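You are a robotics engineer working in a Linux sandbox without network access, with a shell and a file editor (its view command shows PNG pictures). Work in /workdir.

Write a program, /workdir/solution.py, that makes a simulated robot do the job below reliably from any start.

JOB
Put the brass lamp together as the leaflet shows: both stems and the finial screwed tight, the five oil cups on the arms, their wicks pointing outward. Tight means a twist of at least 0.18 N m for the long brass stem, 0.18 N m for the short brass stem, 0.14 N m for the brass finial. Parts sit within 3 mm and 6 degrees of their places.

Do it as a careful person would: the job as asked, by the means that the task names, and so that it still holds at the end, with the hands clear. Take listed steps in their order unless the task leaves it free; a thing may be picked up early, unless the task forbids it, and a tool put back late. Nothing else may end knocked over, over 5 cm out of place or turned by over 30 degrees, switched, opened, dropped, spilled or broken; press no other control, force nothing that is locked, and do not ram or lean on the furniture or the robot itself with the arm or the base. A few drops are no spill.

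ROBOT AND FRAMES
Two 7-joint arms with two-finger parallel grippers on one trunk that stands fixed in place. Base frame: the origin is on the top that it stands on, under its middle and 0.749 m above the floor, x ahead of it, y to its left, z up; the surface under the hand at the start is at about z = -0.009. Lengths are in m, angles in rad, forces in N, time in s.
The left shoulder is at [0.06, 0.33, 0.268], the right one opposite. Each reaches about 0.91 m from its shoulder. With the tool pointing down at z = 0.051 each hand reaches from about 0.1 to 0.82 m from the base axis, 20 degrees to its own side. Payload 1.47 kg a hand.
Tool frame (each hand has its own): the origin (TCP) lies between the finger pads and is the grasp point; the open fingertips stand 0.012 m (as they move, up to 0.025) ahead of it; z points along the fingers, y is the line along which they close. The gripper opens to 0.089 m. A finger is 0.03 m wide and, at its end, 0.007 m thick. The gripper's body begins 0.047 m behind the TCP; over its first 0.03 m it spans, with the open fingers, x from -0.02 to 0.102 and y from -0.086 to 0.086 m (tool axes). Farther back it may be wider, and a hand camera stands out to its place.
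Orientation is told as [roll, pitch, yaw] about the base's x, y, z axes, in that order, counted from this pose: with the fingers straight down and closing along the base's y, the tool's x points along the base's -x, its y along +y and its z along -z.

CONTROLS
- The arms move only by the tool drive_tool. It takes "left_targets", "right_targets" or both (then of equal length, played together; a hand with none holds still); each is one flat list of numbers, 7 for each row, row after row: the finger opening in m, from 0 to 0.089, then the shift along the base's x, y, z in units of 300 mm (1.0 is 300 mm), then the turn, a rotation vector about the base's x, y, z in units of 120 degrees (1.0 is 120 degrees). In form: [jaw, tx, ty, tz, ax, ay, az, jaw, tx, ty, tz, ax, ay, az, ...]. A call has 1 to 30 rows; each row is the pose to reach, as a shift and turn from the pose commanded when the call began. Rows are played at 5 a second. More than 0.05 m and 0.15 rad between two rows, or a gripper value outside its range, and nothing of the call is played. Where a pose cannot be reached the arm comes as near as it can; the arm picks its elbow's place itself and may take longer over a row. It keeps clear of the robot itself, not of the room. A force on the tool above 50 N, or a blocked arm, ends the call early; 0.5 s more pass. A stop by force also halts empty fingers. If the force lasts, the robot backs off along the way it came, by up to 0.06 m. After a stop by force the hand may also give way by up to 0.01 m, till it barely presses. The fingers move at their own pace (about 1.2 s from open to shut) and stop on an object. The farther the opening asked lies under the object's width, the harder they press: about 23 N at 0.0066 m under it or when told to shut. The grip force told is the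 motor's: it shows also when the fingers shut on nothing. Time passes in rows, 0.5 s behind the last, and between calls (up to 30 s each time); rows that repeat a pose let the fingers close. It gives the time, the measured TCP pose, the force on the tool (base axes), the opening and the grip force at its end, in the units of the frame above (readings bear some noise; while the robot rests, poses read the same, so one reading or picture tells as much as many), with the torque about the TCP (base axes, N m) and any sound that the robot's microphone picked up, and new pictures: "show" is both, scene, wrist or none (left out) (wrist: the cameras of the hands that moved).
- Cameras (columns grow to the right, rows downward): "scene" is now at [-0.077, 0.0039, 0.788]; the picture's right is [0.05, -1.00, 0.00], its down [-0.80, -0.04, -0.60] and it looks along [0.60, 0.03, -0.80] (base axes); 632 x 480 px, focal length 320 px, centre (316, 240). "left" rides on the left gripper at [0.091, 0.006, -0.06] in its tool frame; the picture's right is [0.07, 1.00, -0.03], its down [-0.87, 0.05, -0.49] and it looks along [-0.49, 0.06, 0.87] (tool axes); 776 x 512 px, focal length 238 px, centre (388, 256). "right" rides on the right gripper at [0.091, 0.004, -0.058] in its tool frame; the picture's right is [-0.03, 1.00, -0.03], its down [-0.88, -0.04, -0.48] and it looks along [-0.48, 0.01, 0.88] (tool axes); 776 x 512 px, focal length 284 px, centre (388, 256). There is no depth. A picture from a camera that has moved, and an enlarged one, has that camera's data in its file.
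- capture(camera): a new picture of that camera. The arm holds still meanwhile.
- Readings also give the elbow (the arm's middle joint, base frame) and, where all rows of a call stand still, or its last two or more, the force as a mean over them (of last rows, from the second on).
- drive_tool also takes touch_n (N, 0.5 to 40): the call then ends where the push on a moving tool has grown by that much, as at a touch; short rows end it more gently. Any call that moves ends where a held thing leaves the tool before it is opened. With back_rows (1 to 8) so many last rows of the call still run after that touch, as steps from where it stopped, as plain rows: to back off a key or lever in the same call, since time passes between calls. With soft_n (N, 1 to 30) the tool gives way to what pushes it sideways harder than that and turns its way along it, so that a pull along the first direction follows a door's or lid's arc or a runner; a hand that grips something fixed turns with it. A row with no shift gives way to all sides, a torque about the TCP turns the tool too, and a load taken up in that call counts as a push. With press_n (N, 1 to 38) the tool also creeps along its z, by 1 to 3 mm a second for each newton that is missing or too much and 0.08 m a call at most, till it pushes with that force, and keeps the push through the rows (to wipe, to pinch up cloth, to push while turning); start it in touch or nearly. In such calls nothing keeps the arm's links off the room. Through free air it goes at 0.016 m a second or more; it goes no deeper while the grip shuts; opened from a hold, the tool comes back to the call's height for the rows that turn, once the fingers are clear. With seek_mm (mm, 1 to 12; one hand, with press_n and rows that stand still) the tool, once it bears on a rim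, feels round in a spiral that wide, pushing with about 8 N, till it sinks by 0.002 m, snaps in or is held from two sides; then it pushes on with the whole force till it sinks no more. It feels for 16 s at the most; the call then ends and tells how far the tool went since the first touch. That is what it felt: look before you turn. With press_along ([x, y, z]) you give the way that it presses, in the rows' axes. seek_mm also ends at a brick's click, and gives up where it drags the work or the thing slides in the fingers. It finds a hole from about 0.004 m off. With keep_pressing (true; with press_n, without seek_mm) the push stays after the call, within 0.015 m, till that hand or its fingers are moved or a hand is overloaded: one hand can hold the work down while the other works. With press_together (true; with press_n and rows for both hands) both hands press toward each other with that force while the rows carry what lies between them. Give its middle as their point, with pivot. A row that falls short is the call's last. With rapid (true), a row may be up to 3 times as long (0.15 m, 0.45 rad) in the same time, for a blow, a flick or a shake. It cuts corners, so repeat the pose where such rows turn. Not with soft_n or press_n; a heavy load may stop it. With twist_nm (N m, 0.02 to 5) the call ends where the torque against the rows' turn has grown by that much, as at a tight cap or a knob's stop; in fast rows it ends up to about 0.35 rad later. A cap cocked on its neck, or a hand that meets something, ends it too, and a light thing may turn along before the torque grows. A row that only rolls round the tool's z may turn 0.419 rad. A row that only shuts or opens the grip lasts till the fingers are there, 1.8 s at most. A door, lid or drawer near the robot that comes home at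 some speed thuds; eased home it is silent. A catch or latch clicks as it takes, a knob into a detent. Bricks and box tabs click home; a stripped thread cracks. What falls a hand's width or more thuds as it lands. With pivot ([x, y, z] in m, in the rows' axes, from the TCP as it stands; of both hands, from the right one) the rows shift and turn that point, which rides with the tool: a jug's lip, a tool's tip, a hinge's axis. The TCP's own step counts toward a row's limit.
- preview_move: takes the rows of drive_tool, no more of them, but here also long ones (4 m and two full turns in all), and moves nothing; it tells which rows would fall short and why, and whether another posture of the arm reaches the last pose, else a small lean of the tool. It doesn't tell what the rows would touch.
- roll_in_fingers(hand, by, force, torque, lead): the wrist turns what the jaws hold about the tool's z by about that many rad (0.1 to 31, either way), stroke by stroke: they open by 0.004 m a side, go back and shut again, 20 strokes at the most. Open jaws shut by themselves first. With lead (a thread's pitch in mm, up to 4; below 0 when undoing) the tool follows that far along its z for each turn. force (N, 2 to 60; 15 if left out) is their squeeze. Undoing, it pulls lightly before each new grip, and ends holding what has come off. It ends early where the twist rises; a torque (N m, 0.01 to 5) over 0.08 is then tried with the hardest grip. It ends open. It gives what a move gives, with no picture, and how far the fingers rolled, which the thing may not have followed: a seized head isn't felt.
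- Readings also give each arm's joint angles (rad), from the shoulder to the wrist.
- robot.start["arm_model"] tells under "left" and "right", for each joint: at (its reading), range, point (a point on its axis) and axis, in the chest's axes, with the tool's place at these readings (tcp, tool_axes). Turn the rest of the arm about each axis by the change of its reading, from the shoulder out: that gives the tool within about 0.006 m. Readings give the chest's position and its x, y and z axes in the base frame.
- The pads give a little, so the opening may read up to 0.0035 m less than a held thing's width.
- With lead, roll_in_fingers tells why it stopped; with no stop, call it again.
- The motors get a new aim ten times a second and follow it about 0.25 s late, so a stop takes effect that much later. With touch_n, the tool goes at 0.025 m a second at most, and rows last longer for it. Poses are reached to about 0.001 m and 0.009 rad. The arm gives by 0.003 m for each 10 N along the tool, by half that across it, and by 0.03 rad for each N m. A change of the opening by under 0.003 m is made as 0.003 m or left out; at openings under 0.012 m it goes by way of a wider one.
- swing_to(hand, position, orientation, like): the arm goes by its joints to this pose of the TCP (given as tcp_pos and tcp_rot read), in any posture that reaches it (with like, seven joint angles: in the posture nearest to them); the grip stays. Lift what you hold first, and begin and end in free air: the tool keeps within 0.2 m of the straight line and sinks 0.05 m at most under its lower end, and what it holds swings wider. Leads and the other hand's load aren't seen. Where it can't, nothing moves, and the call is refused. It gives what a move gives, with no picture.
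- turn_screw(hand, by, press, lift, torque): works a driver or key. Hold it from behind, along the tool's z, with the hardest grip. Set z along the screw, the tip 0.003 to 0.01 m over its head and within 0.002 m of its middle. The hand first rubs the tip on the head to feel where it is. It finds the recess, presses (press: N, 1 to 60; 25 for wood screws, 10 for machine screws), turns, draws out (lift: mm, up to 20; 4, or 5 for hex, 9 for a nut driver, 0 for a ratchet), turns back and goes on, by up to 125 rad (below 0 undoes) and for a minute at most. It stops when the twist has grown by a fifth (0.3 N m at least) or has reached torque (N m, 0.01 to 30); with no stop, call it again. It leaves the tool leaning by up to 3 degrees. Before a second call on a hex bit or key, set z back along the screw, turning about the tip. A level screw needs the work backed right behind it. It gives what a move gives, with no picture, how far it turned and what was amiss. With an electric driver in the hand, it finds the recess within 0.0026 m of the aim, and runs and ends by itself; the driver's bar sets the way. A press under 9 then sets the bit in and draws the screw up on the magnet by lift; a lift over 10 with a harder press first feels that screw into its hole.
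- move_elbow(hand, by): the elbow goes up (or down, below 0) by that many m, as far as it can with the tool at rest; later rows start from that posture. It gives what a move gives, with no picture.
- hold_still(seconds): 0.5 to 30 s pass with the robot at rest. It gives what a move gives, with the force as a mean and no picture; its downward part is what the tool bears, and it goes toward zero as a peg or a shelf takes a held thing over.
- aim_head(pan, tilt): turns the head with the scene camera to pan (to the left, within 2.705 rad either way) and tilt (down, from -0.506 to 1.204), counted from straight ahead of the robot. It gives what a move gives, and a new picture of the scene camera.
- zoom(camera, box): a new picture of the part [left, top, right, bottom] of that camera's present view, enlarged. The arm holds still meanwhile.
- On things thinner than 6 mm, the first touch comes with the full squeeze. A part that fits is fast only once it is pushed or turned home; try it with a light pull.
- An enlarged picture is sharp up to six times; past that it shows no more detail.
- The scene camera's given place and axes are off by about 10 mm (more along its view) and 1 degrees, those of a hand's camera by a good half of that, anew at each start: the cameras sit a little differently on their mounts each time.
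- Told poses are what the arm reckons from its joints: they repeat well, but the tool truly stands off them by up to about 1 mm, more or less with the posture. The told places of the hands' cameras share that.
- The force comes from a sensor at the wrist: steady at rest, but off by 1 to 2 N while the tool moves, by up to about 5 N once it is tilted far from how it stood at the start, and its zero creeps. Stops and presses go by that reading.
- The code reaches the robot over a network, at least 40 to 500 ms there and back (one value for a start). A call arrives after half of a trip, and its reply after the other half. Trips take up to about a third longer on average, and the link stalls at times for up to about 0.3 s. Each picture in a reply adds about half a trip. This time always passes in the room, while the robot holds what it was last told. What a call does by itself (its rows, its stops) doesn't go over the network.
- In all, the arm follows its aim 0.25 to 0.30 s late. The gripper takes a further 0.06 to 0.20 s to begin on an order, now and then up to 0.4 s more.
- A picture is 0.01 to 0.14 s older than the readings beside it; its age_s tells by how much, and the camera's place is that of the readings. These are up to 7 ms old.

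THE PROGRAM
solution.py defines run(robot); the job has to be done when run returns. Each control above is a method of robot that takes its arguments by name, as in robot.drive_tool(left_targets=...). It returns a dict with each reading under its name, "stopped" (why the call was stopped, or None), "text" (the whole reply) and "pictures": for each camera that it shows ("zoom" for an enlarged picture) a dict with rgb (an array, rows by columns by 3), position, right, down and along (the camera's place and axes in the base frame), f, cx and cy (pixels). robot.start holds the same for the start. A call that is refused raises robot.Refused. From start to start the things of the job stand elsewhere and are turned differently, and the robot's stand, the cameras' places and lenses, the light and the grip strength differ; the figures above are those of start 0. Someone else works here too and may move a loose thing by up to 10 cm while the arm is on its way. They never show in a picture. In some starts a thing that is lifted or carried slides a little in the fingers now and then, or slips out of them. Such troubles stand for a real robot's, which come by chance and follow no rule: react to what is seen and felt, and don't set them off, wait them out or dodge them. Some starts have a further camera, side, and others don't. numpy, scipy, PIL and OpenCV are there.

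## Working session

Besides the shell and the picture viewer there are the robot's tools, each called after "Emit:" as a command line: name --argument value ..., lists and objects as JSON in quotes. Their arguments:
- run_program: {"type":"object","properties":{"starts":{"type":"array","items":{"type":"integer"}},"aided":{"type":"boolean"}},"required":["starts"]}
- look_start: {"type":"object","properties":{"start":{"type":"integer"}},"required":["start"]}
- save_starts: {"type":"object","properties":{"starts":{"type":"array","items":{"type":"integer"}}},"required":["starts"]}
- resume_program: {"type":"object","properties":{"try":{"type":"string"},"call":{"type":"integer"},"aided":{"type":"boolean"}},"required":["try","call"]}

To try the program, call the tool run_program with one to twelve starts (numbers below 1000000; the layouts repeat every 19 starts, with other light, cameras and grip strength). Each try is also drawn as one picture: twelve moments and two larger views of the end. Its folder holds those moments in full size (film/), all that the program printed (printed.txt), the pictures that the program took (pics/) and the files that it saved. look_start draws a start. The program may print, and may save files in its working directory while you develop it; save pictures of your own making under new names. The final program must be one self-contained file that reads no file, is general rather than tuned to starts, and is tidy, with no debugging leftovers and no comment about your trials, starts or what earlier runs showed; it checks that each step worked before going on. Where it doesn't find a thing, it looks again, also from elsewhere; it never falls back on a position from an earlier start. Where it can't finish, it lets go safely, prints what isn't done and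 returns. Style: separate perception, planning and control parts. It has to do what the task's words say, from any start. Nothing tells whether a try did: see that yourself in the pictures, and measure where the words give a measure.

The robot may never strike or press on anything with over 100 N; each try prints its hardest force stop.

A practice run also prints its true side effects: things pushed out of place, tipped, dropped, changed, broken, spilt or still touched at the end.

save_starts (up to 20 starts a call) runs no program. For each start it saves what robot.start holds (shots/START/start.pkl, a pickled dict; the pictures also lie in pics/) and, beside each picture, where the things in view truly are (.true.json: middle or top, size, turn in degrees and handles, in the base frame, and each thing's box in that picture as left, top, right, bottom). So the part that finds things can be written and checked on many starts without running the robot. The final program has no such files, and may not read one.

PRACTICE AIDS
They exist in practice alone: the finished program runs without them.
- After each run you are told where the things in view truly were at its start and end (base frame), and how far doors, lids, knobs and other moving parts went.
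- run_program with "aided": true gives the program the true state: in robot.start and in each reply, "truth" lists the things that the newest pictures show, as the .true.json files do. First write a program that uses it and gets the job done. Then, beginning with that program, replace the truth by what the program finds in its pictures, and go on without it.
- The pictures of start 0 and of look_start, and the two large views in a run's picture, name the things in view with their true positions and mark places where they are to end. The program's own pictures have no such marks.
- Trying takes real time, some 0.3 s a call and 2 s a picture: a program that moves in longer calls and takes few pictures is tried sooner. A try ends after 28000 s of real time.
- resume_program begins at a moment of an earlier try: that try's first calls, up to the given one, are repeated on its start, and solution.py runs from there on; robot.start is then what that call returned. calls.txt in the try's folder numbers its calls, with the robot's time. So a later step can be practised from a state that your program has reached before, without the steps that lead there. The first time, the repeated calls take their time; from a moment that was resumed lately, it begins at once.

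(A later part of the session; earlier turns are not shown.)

```bash
cd /workdir && wc -l src/*.py && cat src/00_head.py src/10_shapes.py
```

```text
  121 src/00_head.py
  354 src/10_shapes.py
  237 src/20_fit.py
   70 src/30_world.py
  293 src/32_find.py
   50 src/34_track.py
  183 src/40_plan.py
  194 src/42_grasp.py
  149 src/50_control.py
  257 src/60_job.py
 1908 total
"""Puts the five-wick brass lamp together with two arms.

The file has five parts:
  shapes      what the lamp's parts, the trays, the leaflet and the hands look like
  perception  finds these shapes in the hand cameras' pictures and fits them to the edges
  planning    arm kinematics, clearances, paths and grasps
  control     the calls to the robot
  job         the steps of the leaflet, each with its checks and its second tries
Lengths are in metres; the drawings of the shapes are in millimetres.
"""
import contextlib
import itertools
from collections import Counter
from dataclasses import dataclass
from functools import cached_property, lru_cache

import cv2
import numpy as np
from scipy import ndimage, optimize

MM = 0.001
UP = np.array([0.0, 0.0, 1.0])
HANDS = ("left", "right")
FINGERS_DOWN = np.diag([-1.0, 1.0, -1.0])


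class Setback(Exception):
    """A step did not come off and may be tried anew."""


def norm(v):
    return np.linalg.norm(v, axis=-1)


def unit(v):
    v = np.asarray(v, float)
    return v / np.maximum(norm(v), 1e-12)[..., None]


def turn(vector):
    """The rotation matrix of a rotation vector."""
    return cv2.Rodrigues(np.asarray(vector, float))[0]


def turn_vector(matrix):
    return cv2.Rodrigues(matrix)[0].ravel()


def turn_y(angle):
    return turn([0.0, angle, 0.0])


def turn_z(angle):
    return turn([0.0, 0.0, angle])


def angle_between(a, b):
    return np.arctan2(norm(np.cross(a, b)), np.dot(a, b))


def turn_onto(a, b):
    """The least rotation that takes direction a to direction b."""
    return turn(unit(np.cross(a, b)) * angle_between(a, b))


def turn_between(a, b):
    """The rotation vector that takes the axes of pose a to those of pose b."""
    return turn_vector(b.R @ a.R.T)


def level(v):
    return v * np.array([1.0, 1.0, 0.0])


def heading(v):
    return np.arctan2(v[1], v[0])


def wrap(angle):
    return (angle + np.pi) % (2 * np.pi) - np.pi


def circle(count):
    return np.arange(count) * 2 * np.pi / count


class Pose:
    """A rigid placement: axes R (as columns) and origin p."""

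    def __init__(self, R=None, p=(0.0, 0.0, 0.0)):
        self.R = np.eye(3) if R is None else np.array(R, float)
        self.p = np.array(p, float)

    def __matmul__(self, other):
        return Pose(self.R @ other.R, self.R @ other.p + self.p)

    def inverse(self):
        return Pose(self.R.T, -self.p @ self.R)

    def out(self, points):
        return np.asarray(points) @ self.R.T + self.p

    def into(self, points):
        return (np.asarray(points) - self.p) @ self.R

    def shifted(self, shift):
        return Pose(self.R, self.p + shift)

    def turned(self, R, about):
        return Pose(R @ self.R, R @ (self.p - about) + about)

    def backed(self, distance):
        return self.shifted(-distance * self.z)

    @property
    def z(self):
        return self.R[:, 2]

    @property
    def tilt(self):
        return float(np.arccos(np.clip(self.R[2, 2], -1, 1)))
# ======================================================================================
# Shapes
# ======================================================================================
# A solid tells the signed distance of points from it, points on its skin, which points it hides
# from an eye, and its outline as seen from there: rows of a point, the direction across the edge
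# (outward on a silhouette) and a sign: 1 on a silhouette of brass, 0 on any other edge.


def segment_distance(points, a, b):
    along = np.clip((points - a) @ (b - a) / ((b - a) @ (b - a)), 0, 1)
    return norm(points - a - along[..., None] * (b - a))


def spaced(a, b, spacing):
    """Evenly spread points between a and b."""
    count = max(1, round(norm(b - a) / spacing))
    return a + np.outer((np.arange(count) + 0.5) / count, b - a)


def outline_rows(points, across, sign):
    rows = np.empty((len(points), 7))
    rows[:, :3], rows[:, 3:6], rows[:, 6] = points, across, sign
    return rows


def revolve(r, z, angles):
    return np.stack(np.broadcast_arrays(r * np.cos(angles), r * np.sin(angles), z), -1)


class Lathe:
    """A turned brass solid; its profile of (radius, height) runs counter-clockwise."""

    CELL, MARGIN, CREASE = 0.2 * MM, 15 * MM, np.radians(29)
    brass = True

    def __init__(self, *profile):
        self.profile = np.array(profile, float) * MM
        steps = unit(np.diff(self.profile, axis=0))
        self.normals = np.stack([steps[:, 1], -steps[:, 0]], 1)
        low, high = self.profile[:, 1].min(), self.profile[:, 1].max()
        self.centre = np.array([0, 0, (low + high) / 2])
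        self.radius = norm(self.profile - self.centre[1:]).max()
        self.corner = np.array([0, low - self.MARGIN])

    @cached_property
    def _field(self):
        cells = (self.profile - self.corner) / self.CELL
        size = (cells.max(0) + self.MARGIN / self.CELL).astype(int)
        inside = np.zeros(size[::-1], np.uint8)
        cv2.fillPoly(inside, [np.round(cells * 16).astype(np.int32)], 1, shift=4)
        outer = cv2.distanceTransform(1 - inside, cv2.DIST_L2, cv2.DIST_MASK_PRECISE)
        inner = cv2.distanceTransform(inside, cv2.DIST_L2, cv2.DIST_MASK_PRECISE)
        return (outer - inner + inside) * self.CELL

    def distance(self, points):
        r = np.hypot(points[..., 0], points[..., 1]) / self.CELL + 0.5
        z = (points[..., 2] - self.corner[1]) / self.CELL + 0.5
        row, column = z.clip(0, self._field.shape[0] - 1), r.clip(0, self._field.shape[1] - 1)
        beyond = np.hypot(z - row, r - column) * self.CELL
        return self._field[row.astype(int), column.astype(int)] + beyond

    def skin(self, spacing):
        rings = [self.profile] + [spaced(a, b, spacing) for a, b in itertools.pairwise(self.profile)
                                  if norm(b - a) > spacing]
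        return np.vstack([revolve(r, z, circle(int(2 * np.pi * r / spacing) + 1))
                          for r, z in np.vstack(rings)])

    def hides(self, points, eye, _margin):
        (r0, z0), (dr, dz) = self.profile[:-1].T, np.diff(self.profile, axis=0).T
        rays = eye - points
        rise = np.where(np.abs(rays[:, 2:]) < 1e-6, 1e-6, rays[:, 2:])
        t0, dt = (z0 - points[:, 2:]) / rise, dz / rise
        x0, y0 = points[:, :1] + t0 * rays[:, :1], points[:, 1:2] + t0 * rays[:, 1:2]
        dx, dy = dt * rays[:, :1], dt * rays[:, 1:2]
        a, b, c = dx * dx + dy * dy - dr * dr, x0 * dx + y0 * dy - r0 * dr, x0 * x0 + y0 * y0 - r0 * r0
        square = b * b - a * c
        share = (np.multiply.outer((-1, 1), np.sqrt(np.abs(square))) - b) / (a + 1e-20)
        ahead = (t0 + share * dt) * norm(rays)[:, None] > 0.5 * MM
        return ((square > 0) & (share >= 0) & (share <= 1) & ahead).any((0, 2))

    def outline(self, eye, spacing):
        reach, bearing = np.hypot(eye[0], eye[1]) + 1e-9, heading(eye)
        rows = []
        for (a, b), (nr, nz) in zip(itertools.pairwise(self.profile), self.normals):
            offset = nr * a[0] - nz * (eye[2] - a[1])
            if nr > 0 and abs(offset) < nr * reach:
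                r, z = spaced(a, b, spacing).T
                for side in (-1, 1):
                    angle = bearing + side * np.arccos(offset / (nr * reach))
                    rows.append(outline_rows(revolve(r, z, angle), revolve(nr, nz, angle), 1))
        counts = (2 * np.pi * self.profile[1:-1, 0] / spacing).astype(int) + 1
        ring = np.repeat(np.arange(len(counts)), counts)
        angles = np.concatenate([circle(count) for count in counts])
        points = revolve(*self.profile[ring + 1].T, angles)
        before, after = (revolve(*self.normals[ring + i].T, angles) for i in (0, 1))
        facing = [((eye - points) * normal).sum(1) > 0 for normal in (before, after)]
        convex = (np.cross(after, before) * revolve(1, 0, angles + np.pi / 2)).sum(1) > 0
        silhouette = (facing[0] != facing[1]) & convex
        crease = facing[0] & facing[1] & ((before * after).sum(1) < np.cos(self.CREASE))
        across = unit(np.cross(revolve(1, 0, angles + np.pi / 2), eye - points))
        across *= np.sign((across * (before + after)).sum(1) + 1e-12)[:, None]
        rows.append(outline_rows(points, across, silhouette)[silhouette | crease])
        return np.vstack(rows)


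class Rod:
    """A round rod along a line with bends."""

    def __init__(self, thickness, *line, brass=True):
        self.half, self.line, self.brass = thickness * MM / 2, np.array(line, float) * MM, brass
        self.centre = (self.line.min(0) + self.line.max(0)) / 2
        self.radius = norm(self.line - self.centre).max() + self.half

    def distance(self, points):
        pieces = [segment_distance(points, a, b) for a, b in itertools.pairwise(self.line)]
        return np.min(pieces, 0) - self.half

    def skin(self, spacing):
        points = []
        for a, b in itertools.pairwise(self.line):
            ring = revolve(self.half, 0, circle(int(2 * np.pi * self.half / spacing) + 3))
            middle = np.vstack([a, spaced(a, b, spacing), b])
            points.append((middle[:, None] + ring @ turn_onto(UP, b - a).T).reshape(-1, 3))
        return np.vstack(points)

    def hides(self, points, eye, margin):
        rays, hidden = unit(eye - points), np.zeros(len(points), bool)
        for a, b in itertools.pairwise(self.line):
            aside = b - a - (rays @ (b - a))[:, None] * rays
            share = (((points - a) * aside).sum(1) / ((aside ** 2).sum(1) + 1e-12)).clip(0, 1)
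            ahead = ((a + np.outer(share, b - a) - points) * rays).sum(1).clip(0)
            hidden |= segment_distance(points + ahead[:, None] * rays, a, b) < self.half + margin
        return hidden

    def outline(self, eye, spacing):
        rows = []
        for a, b in itertools.pairwise(self.line):
            middle, side = spaced(a, b, spacing), unit(np.cross(b - a, eye - a))
            rows += [outline_rows(middle + self.half * way, way, self.brass) for way in (side, -side)]
        return np.vstack(rows)


class Block:
    """A box, given by its spans along x, y and z."""

    brass = False

    def __init__(self, x, y, z):
        self.spans = np.sort(np.array([x, y, z], float)) * MM
        self.centre, self.half = self.spans.mean(1), np.ptp(self.spans, axis=1) / 2
        self.radius = norm(self.half)

    def distance(self, points):
        over = np.abs(points - self.centre) - self.half
        return norm(np.maximum(over, 0)) + np.minimum(over.max(-1), 0)

    def skin(self, spacing):
        ticks = [np.linspace(a, b, int((b - a) / spacing) + 2) for a, b in self.spans]
        points = np.stack(np.meshgrid(*ticks), -1).reshape(-1, 3)
        return points[self.distance(points) > -1e-9]

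    def hides(self, points, eye, margin):
        walls = self.centre + np.multiply.outer((-1, 1), self.half + margin)
        crossings = (walls[:, None] - points) / (eye - points + 1e-12)
        return crossings.min(0).max(1).clip(0) < crossings.max(0).min(1).clip(max=1)

    def outline(self, eye, spacing):
        rows, axes = [np.empty((0, 7))], np.eye(3)
        for i, s, t in itertools.product(range(3), (-1, 1), (-1, 1)):
            first, second = s * axes[i - 1], t * axes[i - 2]
            middle = self.centre + (first + second) * self.half
            if (first @ (eye - middle) > 0) != (second @ (eye - middle) > 0):
                points = spaced(middle - axes[i] * self.half, middle + axes[i] * self.half, spacing)
                across = unit(np.cross(axes[i], eye - middle))
                rows.append(outline_rows(points, across * np.sign(across @ (first + second)), 0))
        return np.vstack(rows)


class Shape:
    """Solids, each at its place. A piece is a solid or a shape, alone or paired with a pose."""

    def __init__(self, *pieces):
        self.solids = []
        for piece in pieces:
            piece, pose = piece if isinstance(piece, tuple) else (piece, Pose())
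            inner = piece.solids if isinstance(piece, Shape) else [(piece, Pose())]
            self.solids += [(solid, pose @ place) for solid, place in inner]
        self.round = all(isinstance(solid, Lathe) for solid, _ in self.solids)
        self.brass = self.solids[0][0].brass

    def distance(self, points):
        return np.min([solid.distance(pose.into(points)) for solid, pose in self.solids], 0)

    @lru_cache(None)
    def skin(self, spacing, brass=None):
        """Points on the solids: on all, or only on those that are, or are not, of brass."""
        return np.vstack([np.empty((0, 3))] + [pose.out(solid.skin(spacing)) for solid, pose in self.solids
                                               if brass in (None, solid.brass)])

    @cached_property
    def centre(self):
        points = self.skin(10 * MM)
        return (points.min(0) + points.max(0)) / 2

    @cached_property
    def radius(self):
        return norm(self.skin(10 * MM) - self.centre).max()

    def hides(self, points, eye, margin):
        """Which of the points have this shape, grown by the margin, between them and the eye."""
        return np.any([solid.hides(pose.into(points), pose.into(eye), margin)
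                       for solid, pose in self.solids], 0)

    def outline(self, eye, spacing):
        rows = []
        for solid, pose in self.solids:
            own = solid.outline(pose.into(eye), spacing)
            rows.append(outline_rows(pose.out(own[:, :3]), own[:, 3:6] @ pose.R.T, own[:, 6]))
        rows = np.vstack(rows)
        return rows[~self.hides(rows[:, :3] + 0.02 * MM * rows[:, 3:6], eye, -0.25 * MM)]


ARM_PLACES = [Pose(turn_z(angle), revolve(62.9 * MM, 0, angle)) for angle in circle(5)]
SOCKET = Lathe((0, 0), (7.4, 0), (7.4, 17.8), (4.6, 17.8), (3.3, 16.4), (3.3, 5), (0, 5))
ARM = Rod(5.9, (-51, 0, 9.2), (-43, 0, 12.7), (-35, 0, 11.5), (-21, 0, 4.9), (-7, 0, 7.9))
NUT = (0, 14), (4.2, 14), (4.2, 1), (5.3, 0)
SHAPES = {
    "foot": Shape(Lathe((0, 0), (65, 0), (65, 4.6), (59, 7), (57.4, 12.2), (40, 18.1), (23.9, 26.7),
                        (16.3, 34.6), (18, 38.1), (14.3, 42.5), (3.6, 42.5), (3.6, 73.7), (2.7, 75), (0, 75))),
    "dish": Shape(Lathe((4.3, 0), (41.4, 0), (56.8, 11.6), (56.8, 13.2), (52, 11), (39.4, 2.3),
                        (14.1, 2.3), (14.1, 20), (4.3, 20), (4.3, 0))),
    "long stem": Shape(Lathe(*NUT, (15.1, 0), (15.1, 20.3), (10.3, 24.4), (15.6, 37.2), (15.6, 42.6),
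                             (9.4, 55), (14.1, 57.9), (14.1, 63.3), (3.6, 63.3), (3.6, 88.2), (2.7, 89.5),
                             (0, 89.5))),
    "collar": Shape(Lathe((4.3, 0), (16.3, 0), (21.2, 3.4), (21.2, 10.5), (16.2, 14), (4.3, 14), (4.3, 0))),
    "short stem": Shape(Lathe(*NUT, (14.1, 0), (14.1, 20.1), (8.7, 25.4), (11.3, 31.9), (8.9, 38.7),
                              (13, 41.8), (13, 46.9), (3.6, 46.9), (3.6, 75.9), (2.7, 77.2), (0, 77.2))),
    "wheel": Shape(Lathe((4.3, 0), (13.1, 0), (13.1, 17.9), (4.3, 17.9), (4.3, 0)),
                   *[(Shape(ARM, SOCKET), place) for place in ARM_PLACES]),
    "finial": Shape(Lathe(*NUT, (13.4, 0), (13.4, 19.9), (5.9, 24.2), (10.6, 31.5), (11.6, 35.2),
                          (9.7, 39.4), (0.7, 57), (0, 57))),
    "cup": Shape(Lathe((0, 0), (1.8, 0), (2.9, 1.3), (2.9, 10.9), (13, 15.3), (16.7, 20.8), (16.7, 30),
                       (15.3, 30), (15.3, 22.5), (12.1, 16.9), (0, 16.9)),
                 Rod(3.9, (15.2, -5.4, 27.5), (25.5, 0, 27.5), (15.2, 5.4, 27.5)),
                 Rod(3.5, (-2.9, 0, 19.3), (8.5, 0, 22.5), (14.9, 0, 31.8), (27, 0, 32.8), brass=False)),
}
PEG = 10.9 * MM
TRAY_HULL = Shape(Block((-120, 120), (-140, 140), (4, 15)))
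TRAY = Shape(Block((-114, 114), (-134, 134), (0, 4)),
             *[Block((side * 114, side * 122), (-142, 142), (0, 15)) for side in (-1, 1)],
             *[Block((-122, 122), (side * 134, side * 142), (0, 15)) for side in (-1, 1)])
RACK = Shape(Block((-107, -44), (-128, 128), (4, 20)))
PEGS = Shape(*[Rod(6, (76, y, 4), (76, y, 12), brass=False) for y in (45, -25, -96)])
LEAFLET = Shape((Block((-2, 0), (-210, 210), (0, 305)), Pose(turn_y(np.radians(-30)))))
LEAFLET_STAND = Shape(LEAFLET, *[Block((-193, -0.58 * z), (-210, 210), (0, z)) for z in (70, 140, 210)])
UNSEEN = Shape(Block((0, 800), (-700, 700), (0, 100)), Block((0, 330), (-250, 350), (0, 265)))


def fingertip_reach(gap):
    """How far the fingertips stand ahead of the TCP: the fingers swing on links."""
    return np.sqrt((55 * MM) ** 2 - (gap / 2 - 8.9 * MM) ** 2) - 30 * MM


@lru_cache(None)
def finger_shape(gap):
    inner, tip = gap / 2 / MM, fingertip_reach(gap) / MM
    return Shape(*[Block((-15, 15), (side * inner, side * (inner + 7)), (tip - 37, tip))
                   for side in (-1, 1)])


@lru_cache(None)
def jaw_shape(gap):
    """The fingers with their links and the palm, in the tool frame."""
    inner, tip = gap / 2 / MM, fingertip_reach(gap) / MM
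    pieces = [finger_shape(gap), Block((-25, 25), (-52, 52), (-80, -46))]
    for side in (-1, 1):
        pieces += [Block((-10, 10), (side * inner, side * (inner + 13)), (tip - 45, tip - 10)),
                   Block((-15, 15), (side * (inner + 1), side * (inner + 18)), (-47, tip - 38)),
                   Rod(17, (0, side * (inner + 11), tip - 48),
                       (0, side * (45 + 0.76 * inner), -41 - 0.54 * inner), (0, side * 42, -80))]
    return Shape(*pieces)


PALM = 46 * MM
WRIST = Shape(Block((-37, 37), (-52, 52), (-160, -80)), Block((-56, -37), (-18, 18), (-121, -80)),
              Block((75, 111), (-16, 22), (-99, -62)), Rod(16, (37, 0, -122), (84, 3, -89)))


@lru_cache(None)
def hand_skin(gap, spacing):
    return np.vstack([finger_shape(gap).skin(spacing), jaw_shape(gap).skin(2 * spacing),
                      WRIST.skin(3 * spacing)])


@dataclass(eq=False)
class Body:
    """A shape at its place and size, with how well the pictures bear that out (0 to 1)."""

    name: str
    shape: Shape
    pose: Pose
    scale: float = 1.0
    support: float = 0.0

    def at(self, pose):
        return Body(self.name, self.shape, pose, self.scale)

    def point(self, local):
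        return self.pose.out(np.asarray(local) * self.scale)

    def local(self, points):
        return self.pose.into(points) / self.scale

    def distance(self, points):
        return self.shape.distance(self.local(points)) * self.scale

    def skin(self, spacing):
        return self.point(self.shape.skin(spacing))

    @property
    def centre(self):
        return self.point(self.shape.centre)

    @property
    def radius(self):
        return self.shape.radius * self.scale

    @property
    def lowest(self):
        return self.skin(3 * MM)[:, 2].min()


@dataclass(eq=False)
class Seat:
    """A part's place in the lamp. The part meets the stud or socket of its host at the height entry
    above that place. One that is screwed on has the twist that makes it tight."""

    name: str
    pose: Pose
    host: str = ""
    entry: float = 0.0
    twist: float = 0.0


SEATS = [Seat("foot", Pose()),
         Seat("dish", Pose(p=42.5 * MM * UP), "foot", 32.5 * MM),
         Seat("long stem", Pose(p=62.5 * MM * UP), "foot", 12.5 * MM, twist=0.18),
         Seat("collar", Pose(p=125.8 * MM * UP), "long stem", 26.2 * MM),
         Seat("short stem", Pose(p=139.8 * MM * UP), "long stem", 12.2 * MM, twist=0.18),
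         Seat("wheel", Pose(p=186.7 * MM * UP), "short stem", 30.3 * MM),
         Seat("finial", Pose(p=204.6 * MM * UP), "short stem", 12.4 * MM, twist=0.14),
         *[Seat("cup", place.shifted(193.6 * MM * UP), "wheel", PEG) for place in ARM_PLACES]]
SEAT_OF = {seat.name: seat for seat in SEATS}
PITCH, THREAD = 1.25 * MM, 5 * MM
```

```bash
cd /workdir && cat src/20_fit.py src/30_world.py src/34_track.py
```

```text
# ======================================================================================
# Perception
# ======================================================================================


BRIGHT, YELLOW, RED = range(3)


def channels(rgb):
    """Brightness, yellowness and redness, as logarithms."""
    red, green, blue = np.moveaxis(np.log(rgb + 12), -1, 0)
    return np.stack([np.log(rgb.mean(-1) + 25), green - blue, red - green], -1)


class Lens:
    """What is learnt of a hand camera: how it sits off its told place, and the table's colour in it."""

    def __init__(self):
        self.mount, self.wood = Pose(), np.zeros(3, np.float32)


class View:
    """A picture of a hand camera. The blockers are the robot's hands as they stood."""

    COARSE = 6

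    def __init__(self, picture, lens, blockers):
        self.rgb, self.f = picture["rgb"], picture["f"]
        self.middle = np.array([picture["cx"], picture["cy"]]) - 0.5
        self.size = np.array(self.rgb.shape[1::-1])
        axes = np.stack([picture["right"], picture["down"], picture["along"]], 1)
        self.told = Pose(turn(turn_vector(axes)), picture["position"])
        self.lens, self.blockers = lens, blockers

    @property
    def camera(self):
        return self.told @ self.lens.mount

    @cached_property
    def levels(self):
        """The picture at full size and halved repeatedly."""
        levels = [cv2.GaussianBlur(self.rgb.astype(np.float32), (0, 0), 0.7)]
        for _ in range(3):
            levels.append(cv2.pyrDown(levels[-1]))
        return levels

    @cached_property
    def free(self):
        """A coarse mask of the picture: 1 where no hand is in the way."""
        pixels = np.indices(self.size // self.COARSE + 1).T * self.COARSE
        rays = np.dstack([(pixels.clip(3, self.size - 4) - self.middle) / self.f, np.ones(pixels.shape[:2])])
        seen = self.sees(self.camera.out(rays.reshape(-1, 3)))
        return cv2.erode(seen.reshape(rays.shape[:2]).astype(np.uint8), np.ones((3, 3)))

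    def pixels(self, points, camera=None):
        local = (camera or self.camera).into(points)
        return self.middle + self.f * local[..., :2] / np.maximum(local[..., 2:], MM)

    def holds(self, pixels, border=2):
        return ((pixels >= border) & (pixels < self.size - 1 - border)).all(-1)

    def sample(self, pixels, step=1.0):
        """The colours at a grid of pixels that lie about one step apart."""
        level = int(np.clip(np.log2(step) + 0.4, 0, 3))
        grid = (pixels / 2 ** level).clip(-1e4, 1e4).astype(np.float32)
        return cv2.remap(self.levels[level], grid, None, cv2.INTER_LINEAR, borderMode=cv2.BORDER_REPLICATE)

    def pixel_size(self, point):
        return self.camera.into(point)[2] / self.f

    def sees(self, points, others=(), camera=None):
        """Which points are in the picture, with no hand and none of the other bodies before them."""
        camera = camera or self.camera
        seen, rays = self.holds(self.pixels(points, camera)), unit(points - camera.p)
        for body in [*self.blockers, *others]:
            margin = 2 * MM if body in self.blockers else 0.3 * MM
            near = seen & (norm(np.cross(rays, body.centre - camera.p)) < body.radius + 3 * MM)
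            if near.any():
                seen[near] = ~body.shape.hides(body.local(points[near]), body.local(camera.p), margin)
        return seen


def behind(points, eye):
    return points + 0.2 * unit(points - eye)


class Edges:
    """The edges that a picture shows across a body's expected outline, up to a reach from it.
    At a long reach only the rim between the brass and its ground counts."""

    STEPS = 9

    def __init__(self, body, view, camera, others, reach):
        self.body, self.view = body, view
        self.grain = max(view.pixel_size(body.centre), 0.12 * MM)
        spacing = max(1.5 * self.grain, body.radius / 40, reach / 3)
        eye = body.local(camera.p)
        rows = body.shape.outline(eye, spacing)
        coarse = reach > 6.5 * MM and body.shape.brass
        if coarse:
            rows = rows[~body.shape.hides(behind(rows[:, :3] + MM * rows[:, 3:6], eye), eye, 0)]
        rows = rows[view.sees(body.point(rows[:, :3]), others, camera)]
        self.local, self.count = rows[:, :3], len(rows)
        if not self.count:
            return
        points = body.point(self.local)
        self.start = view.pixels(points, camera)
        along = np.cross(rows[:, 3:6] @ body.pose.R.T, unit(points - camera.p))
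        along = unit(view.pixels(points + 0.1 * MM * along, camera) - self.start)
        self.across = along[:, ::-1] * [-1, 1]
        self.pixel = view.pixel_size(body.centre)
        self.step = max(0.8 * self.grain, reach / self.STEPS) / self.pixel
        offsets = np.arange(-self.STEPS - 2, self.STEPS + 3) * self.step
        line = self.start[:, None] + offsets[:, None] * self.across[:, None]
        lines = np.array([view.sample(line + side * self.step * along[:, None], self.step)
                          for side in (-1.5, 0, 1.5)])
        # Taken on a faded copy, the logarithms don't pull a blurred edge to its dark side.
        fade = 1 if coarse else 0.1
        left, middle, right = channels(fade * lines + (1 - fade) * lines[1].mean(1, keepdims=True)) / fade
        mean = (left + middle + right) / 3
        slope, drift = mean[:, 2:] - mean[:, :-2], (right - left)[:, 1:-1] / 1.5
        slope[..., YELLOW] *= 1 - 0.7 * rows[:, 6:] * np.sign(slope[..., YELLOW])
        if coarse:
            slope, drift = slope * (0, 0.5, 0), drift * (0, 0.5, 0)
        height = norm(slope)
        low, peak, high = height[:, :-2], height[:, 1:-1], height[:, 2:]
        clear = np.maximum(peak - 1.2 * norm(drift)[:, 1:-1] - 0.01, 0) * (peak > low) * (peak >= high)
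        self.strength = clear ** 2 / (clear ** 2 + 0.1 ** 2)
        between = (high - low) / np.maximum(2 * (2 * peak - low - high), 1e-6)
        self.offsets = offsets[2:-2] + between.clip(-0.5, 0.5) * self.step

    def misfit(self, camera, blur):
        """For each outline point: its place, the way across its edge, how far the picture's edge
        lies that way, and how sure that is."""
        points = self.body.point(self.local)
        moved = ((self.view.pixels(points, camera) - self.start) * self.across).sum(1)
        apart = self.offsets - moved[:, None]
        weights = self.strength * np.exp(-0.5 * (apart / max(blur, 0.8 * self.grain) * self.pixel) ** 2)
        apart = (weights ** 2 * apart).sum(1) / ((weights ** 2).sum(1) + 1e-12)
        local = camera.into(points)
        slope = np.column_stack([self.across, -(self.across * local[:, :2]).sum(1) / local[:, 2]])
        apart *= local[:, 2] / self.view.f / norm(slope)
        return points, unit(slope) @ camera.R.T, apart, weights.max(1)


FREE = (10 * MM, 10 * MM, 10 * MM, 0.3, 0.3, 0.3)
RESTING = (10 * MM, 10 * MM, 4 * MM, 0.2, 0.2, 0.3)
UPRIGHT = (10 * MM, 10 * MM, 10 * MM, 0.002, 0.002, 0.2)
SLIDING = (10 * MM, 10 * MM, 0.05 * MM, 1e-4, 1e-4, 0.2)
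KNOWN = (3 * MM, 3 * MM, 0.05 * MM, 0.02, 0.02, 0.2)
HELD = (1.5 * MM, 1.5 * MM, 1.5 * MM, 0.1, 0.1, 0.1)
NEARLY_FIXED = (0.5 * MM, 0.5 * MM, 0.05 * MM, 1e-4, 1e-4, 0.002)


class Fit:
    """Moves bodies till their outlines lie on the edges in some views.

    Each body comes with the doubt in its pose: three shifts and three turns about the base's axes.
    Each view may shift a little, since an arm knows its place only so well. With calibrate, the
    cameras' mounts and the size of the brass parts are fitted too."""

    VIEW_DOUBT, MOUNT_DOUBT, SCALE_DOUBT = 0.5 * MM, (6 * MM,) * 3 + (0.012,) * 3, 0.05

    def __init__(self, doubts, views, others=(), calibrate=False):
        self.bodies, self.views, self.others = list(doubts), views, list(others)
        self.first = [(body.pose, body.centre, body.scale) for body in self.bodies]
        self.first_mounts, self.calibrate = {view.lens: view.lens.mount for view in views}, calibrate
        shared = np.r_[self.SCALE_DOUBT, self.MOUNT_DOUBT * 2] * (1 if calibrate else 1e-4)
        self.prior = np.concatenate([shared, *doubts.values(), [self.VIEW_DOUBT] * 3 * len(views)]) ** -2.0
        self.x = np.zeros(len(self.prior))

    def _mount_slots(self, lens):
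        return 1 + 6 * list(self.first_mounts).index(lens) + np.arange(6)

    def _body_slots(self, body):
        return 13 + 6 * self.bodies.index(body) + np.arange(6)

    def _view_slots(self, view):
        return 13 + 6 * len(self.bodies) + 3 * self.views.index(view) + np.arange(3)

    def _camera(self, view):
        return view.camera.shifted(self.x[self._view_slots(view)])

    def _apply(self):
        for lens, mount in self.first_mounts.items() if self.calibrate else ():
            change = self.x[self._mount_slots(lens)]
            lens.mount = mount @ Pose(turn(change[3:]), change[:3])
        for body, (pose, centre, scale) in zip(self.bodies, self.first):
            change = self.x[self._body_slots(body)]
            R = turn(change[3:])
            R = turn_onto(pose.z, R @ pose.z) if body.shape.round else R
            body.pose = pose.turned(R, centre).shifted(change[:3])
            body.scale = scale * (1 + self.x[0] * body.shape.brass)

    def _find_edges(self, reach):
        found = []
        for body, view in itertools.product(self.bodies, self.views):
            camera = self._camera(view)
            if not view.holds(view.pixels(body.centre), -body.radius / abs(view.pixel_size(body.centre))):
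                continue
            others = [other for other in self.bodies + self.others if other is not body and
                      segment_distance(other.centre, body.centre, camera.p) < body.radius + other.radius]
            found.append(Edges(body, view, camera, others, reach))
        return [edges for edges in found if edges.count > 8]

    def _improve(self, blur):
        matrix, vector = np.diag(self.prior), -self.prior * self.x
        for edges in self.edges:
            body, camera = edges.body, self._camera(edges.view)
            points, way, apart, weight = edges.misfit(camera, blur)
            rows = np.column_stack([
                (way * (points - body.pose.p)).sum(1) * body.shape.brass,
                -way @ camera.R, -np.cross(points - camera.p, way) @ camera.R,
                way, np.cross(points - body.centre, way), -way])
            slots = np.r_[0, self._mount_slots(edges.view.lens), self._body_slots(body),
                          self._view_slots(edges.view)]
            weighted = rows.T * weight / (edges.grain ** 2 + blur ** 2)
            matrix[np.ix_(slots, slots)] += weighted @ rows
            vector[slots] += weighted @ apart
        self.x += np.linalg.solve(matrix, vector)
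        self._apply()

    def run(self, *reaches):
        """Fits in rounds, each looking for edges within its reach (in millimetres)."""
        for reach in np.multiply(reaches, MM):
            self.edges = self._find_edges(reach)
            for share in (0.5, 0.45, 0.4, 0.33, 0.27, 0.2, 0.2):
                self._improve(share * reach)
        for body in self.bodies:
            body.support = self.support(body)
        return self

    def support(self, body, view=None):
        """The share of the body's visible outline that lies on an edge, in one view or in all."""
        weights = [edges.misfit(self._camera(edges.view), 0.5 * MM)[3] for edges in self.edges
                   if edges.body is body and view in (None, edges.view)]
        return float(sum(w.sum() for w in weights) / (sum(map(len, weights)) + 5))
@lru_cache(None)
def lamp_shape(seats):
    return Shape(*[(SHAPES[seat.name], seat.pose) for seat in seats])


class Lamp:
    """The lamp as far as it is built: the seats that are filled, and where it stands."""

    def __init__(self, foot):
        self.pose, self.scale, self.seats = Pose(p=foot.pose.p), foot.scale, SEATS[:1]
        self.first_place = foot.pose.p

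    def part(self, seat):
        """The part of a seat, in its place."""
        pose = self.pose @ Pose(seat.pose.R, seat.pose.p * self.scale)
        return Body(seat.name, SHAPES[seat.name], pose, self.scale)

    def parts(self, but=()):
        return [self.part(seat) for seat in self.seats if seat not in but]

    @property
    def whole(self):
        return Body("lamp", lamp_shape(tuple(self.seats)), self.pose, self.scale)

    def follow(self, part):
        """Puts the lamp where one of its parts has been seen."""
        self.pose = part.pose @ self.part(SEAT_OF[part.name]).pose.inverse() @ self.pose




class World:
    """What is known of the table: its height, the things on it and the size of the parts."""

    FAR = 60 * MM

    def __init__(self):
        self.table, self.scale = 0.0, 0.97
        self.fixtures, self.loose, self.lamp = [Body("unseen", UNSEEN, Pose())], [], None

    @property
    def parts(self):
        return self.loose + (self.lamp.parts() if self.lamp else [])

    @property
    def bodies(self):
        return self.fixtures + self.parts

    @property
    def lacking(self):
        return Counter(seat.name for seat in SEATS) - Counter(body.name for body in self.parts)

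    def room(self, points, radii=0.0, ignore=()):
        """The least distance of balls round the points from the table and the things, up to FAR."""
        radii = np.broadcast_to(radii, points.shape[:-1]).ravel()
        points = points.reshape(-1, 3)
        room = min(self.FAR, (points[:, 2] - radii).min() - self.table)
        low, high = points.min(0), points.max(0)
        for body in self.bodies:
            centre, reach = body.centre, body.radius + max(room, 0) + radii.max()
            if body not in ignore and norm(centre.clip(low, high) - centre) < reach:
                near = norm(points - centre) < reach
                room = (body.distance(points[near]) - radii[near]).min(initial=room)
        return room

    def floor(self, point, radius=0.0):
        """The greatest height of the table and the trays on a circle round a point."""
        lines = level(point) + revolve(radius, self.table + np.arange(25)[:, None] * MM, circle(8))
        solid = [body.distance(lines) < 0.5 * MM for body in self.fixtures if body.name == "tray"]
        return np.max(lines[..., 2], where=np.any(solid, 0), initial=self.table)
SURE, DOUBTFUL = 0.45, 0.27


def best_fit(body, poses, doubt, views, others, reaches, enough=SURE):
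    """The body fitted from one of several poses: the first that is sure enough, or else the best."""
    trials = []
    for pose in poses:
        trials.append(body.at(pose))
        Fit({trials[-1]: doubt}, views, others).run(*reaches)
        if trials[-1].support > enough:
            break
    return max(trials, key=lambda trial: trial.support)


def locate_lamp(world, views):
    """Finds the lamp anew, which may have been pushed or turned. Tells whether it was seen."""
    lamp = world.lamp
    shifts = sorted(Map((0, 0, 0), (0.1, 0.1), 25 * MM).points.reshape(-1, 3), key=norm)
    whole = best_fit(lamp.whole, map(lamp.pose.shifted, shifts), SLIDING, views, world.loose, (18, 10, 5, 2))
    if whole.support < DOUBTFUL:
        return False
    lamp.pose = Pose(lamp.pose.R, level(whole.pose.p) + lamp.pose.p * UP)
    if SEAT_OF["wheel"] in lamp.seats:
        wheel = lamp.part(SEAT_OF["wheel"])
        poses = [wheel.pose @ Pose(turn_z(yaw)) for yaw in np.radians((0, -12, 12, -24, 24, -36))]
        wheel = best_fit(wheel, poses, SLIDING, views, lamp.parts([SEAT_OF["wheel"]]), (6, 4, 2), enough=1)
        lamp.pose = Pose(turn_z(heading(wheel.pose.R[:, 0])), lamp.pose.p)
    return True


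def locate_load(tool, load, views, others):
    """The part that a hand holds, which may have slid or swung between the pads."""
    pose, pads = tool @ load.pose, tool.out((0, 0, 16 * MM))
    poses = [pose.turned(turn(swing * tool.R[:, 1]), pads).shifted(-sag * UP)
             for swing in (0, 0.3, -0.3, 0.6, -0.6) for sag in (0, 7 * MM)]
    return best_fit(load, poses, HELD, views, others, (6, 4, 2, 1.2))


def measure_joint(world, views, seat, part):
    """Fits a part and its host in the same views, so that the cameras' errors drop out of the
    step between them. Tells whether both were seen."""
    lamp, whole = world.lamp, world.lamp.whole
    Fit({whole: SLIDING}, views, [part]).run(6, 3)
    host = lamp.part(SEAT_OF[seat.host])
    host.pose = whole.pose @ lamp.pose.inverse() @ host.pose
    Fit({host: SLIDING, part: FREE}, views, lamp.parts([SEAT_OF[seat.host]])).run(2, 1.2, 1.2)
    if max(whole.support, host.support) < DOUBTFUL:
        return False
    lamp.follow(host)
    return part.support > DOUBTFUL
```

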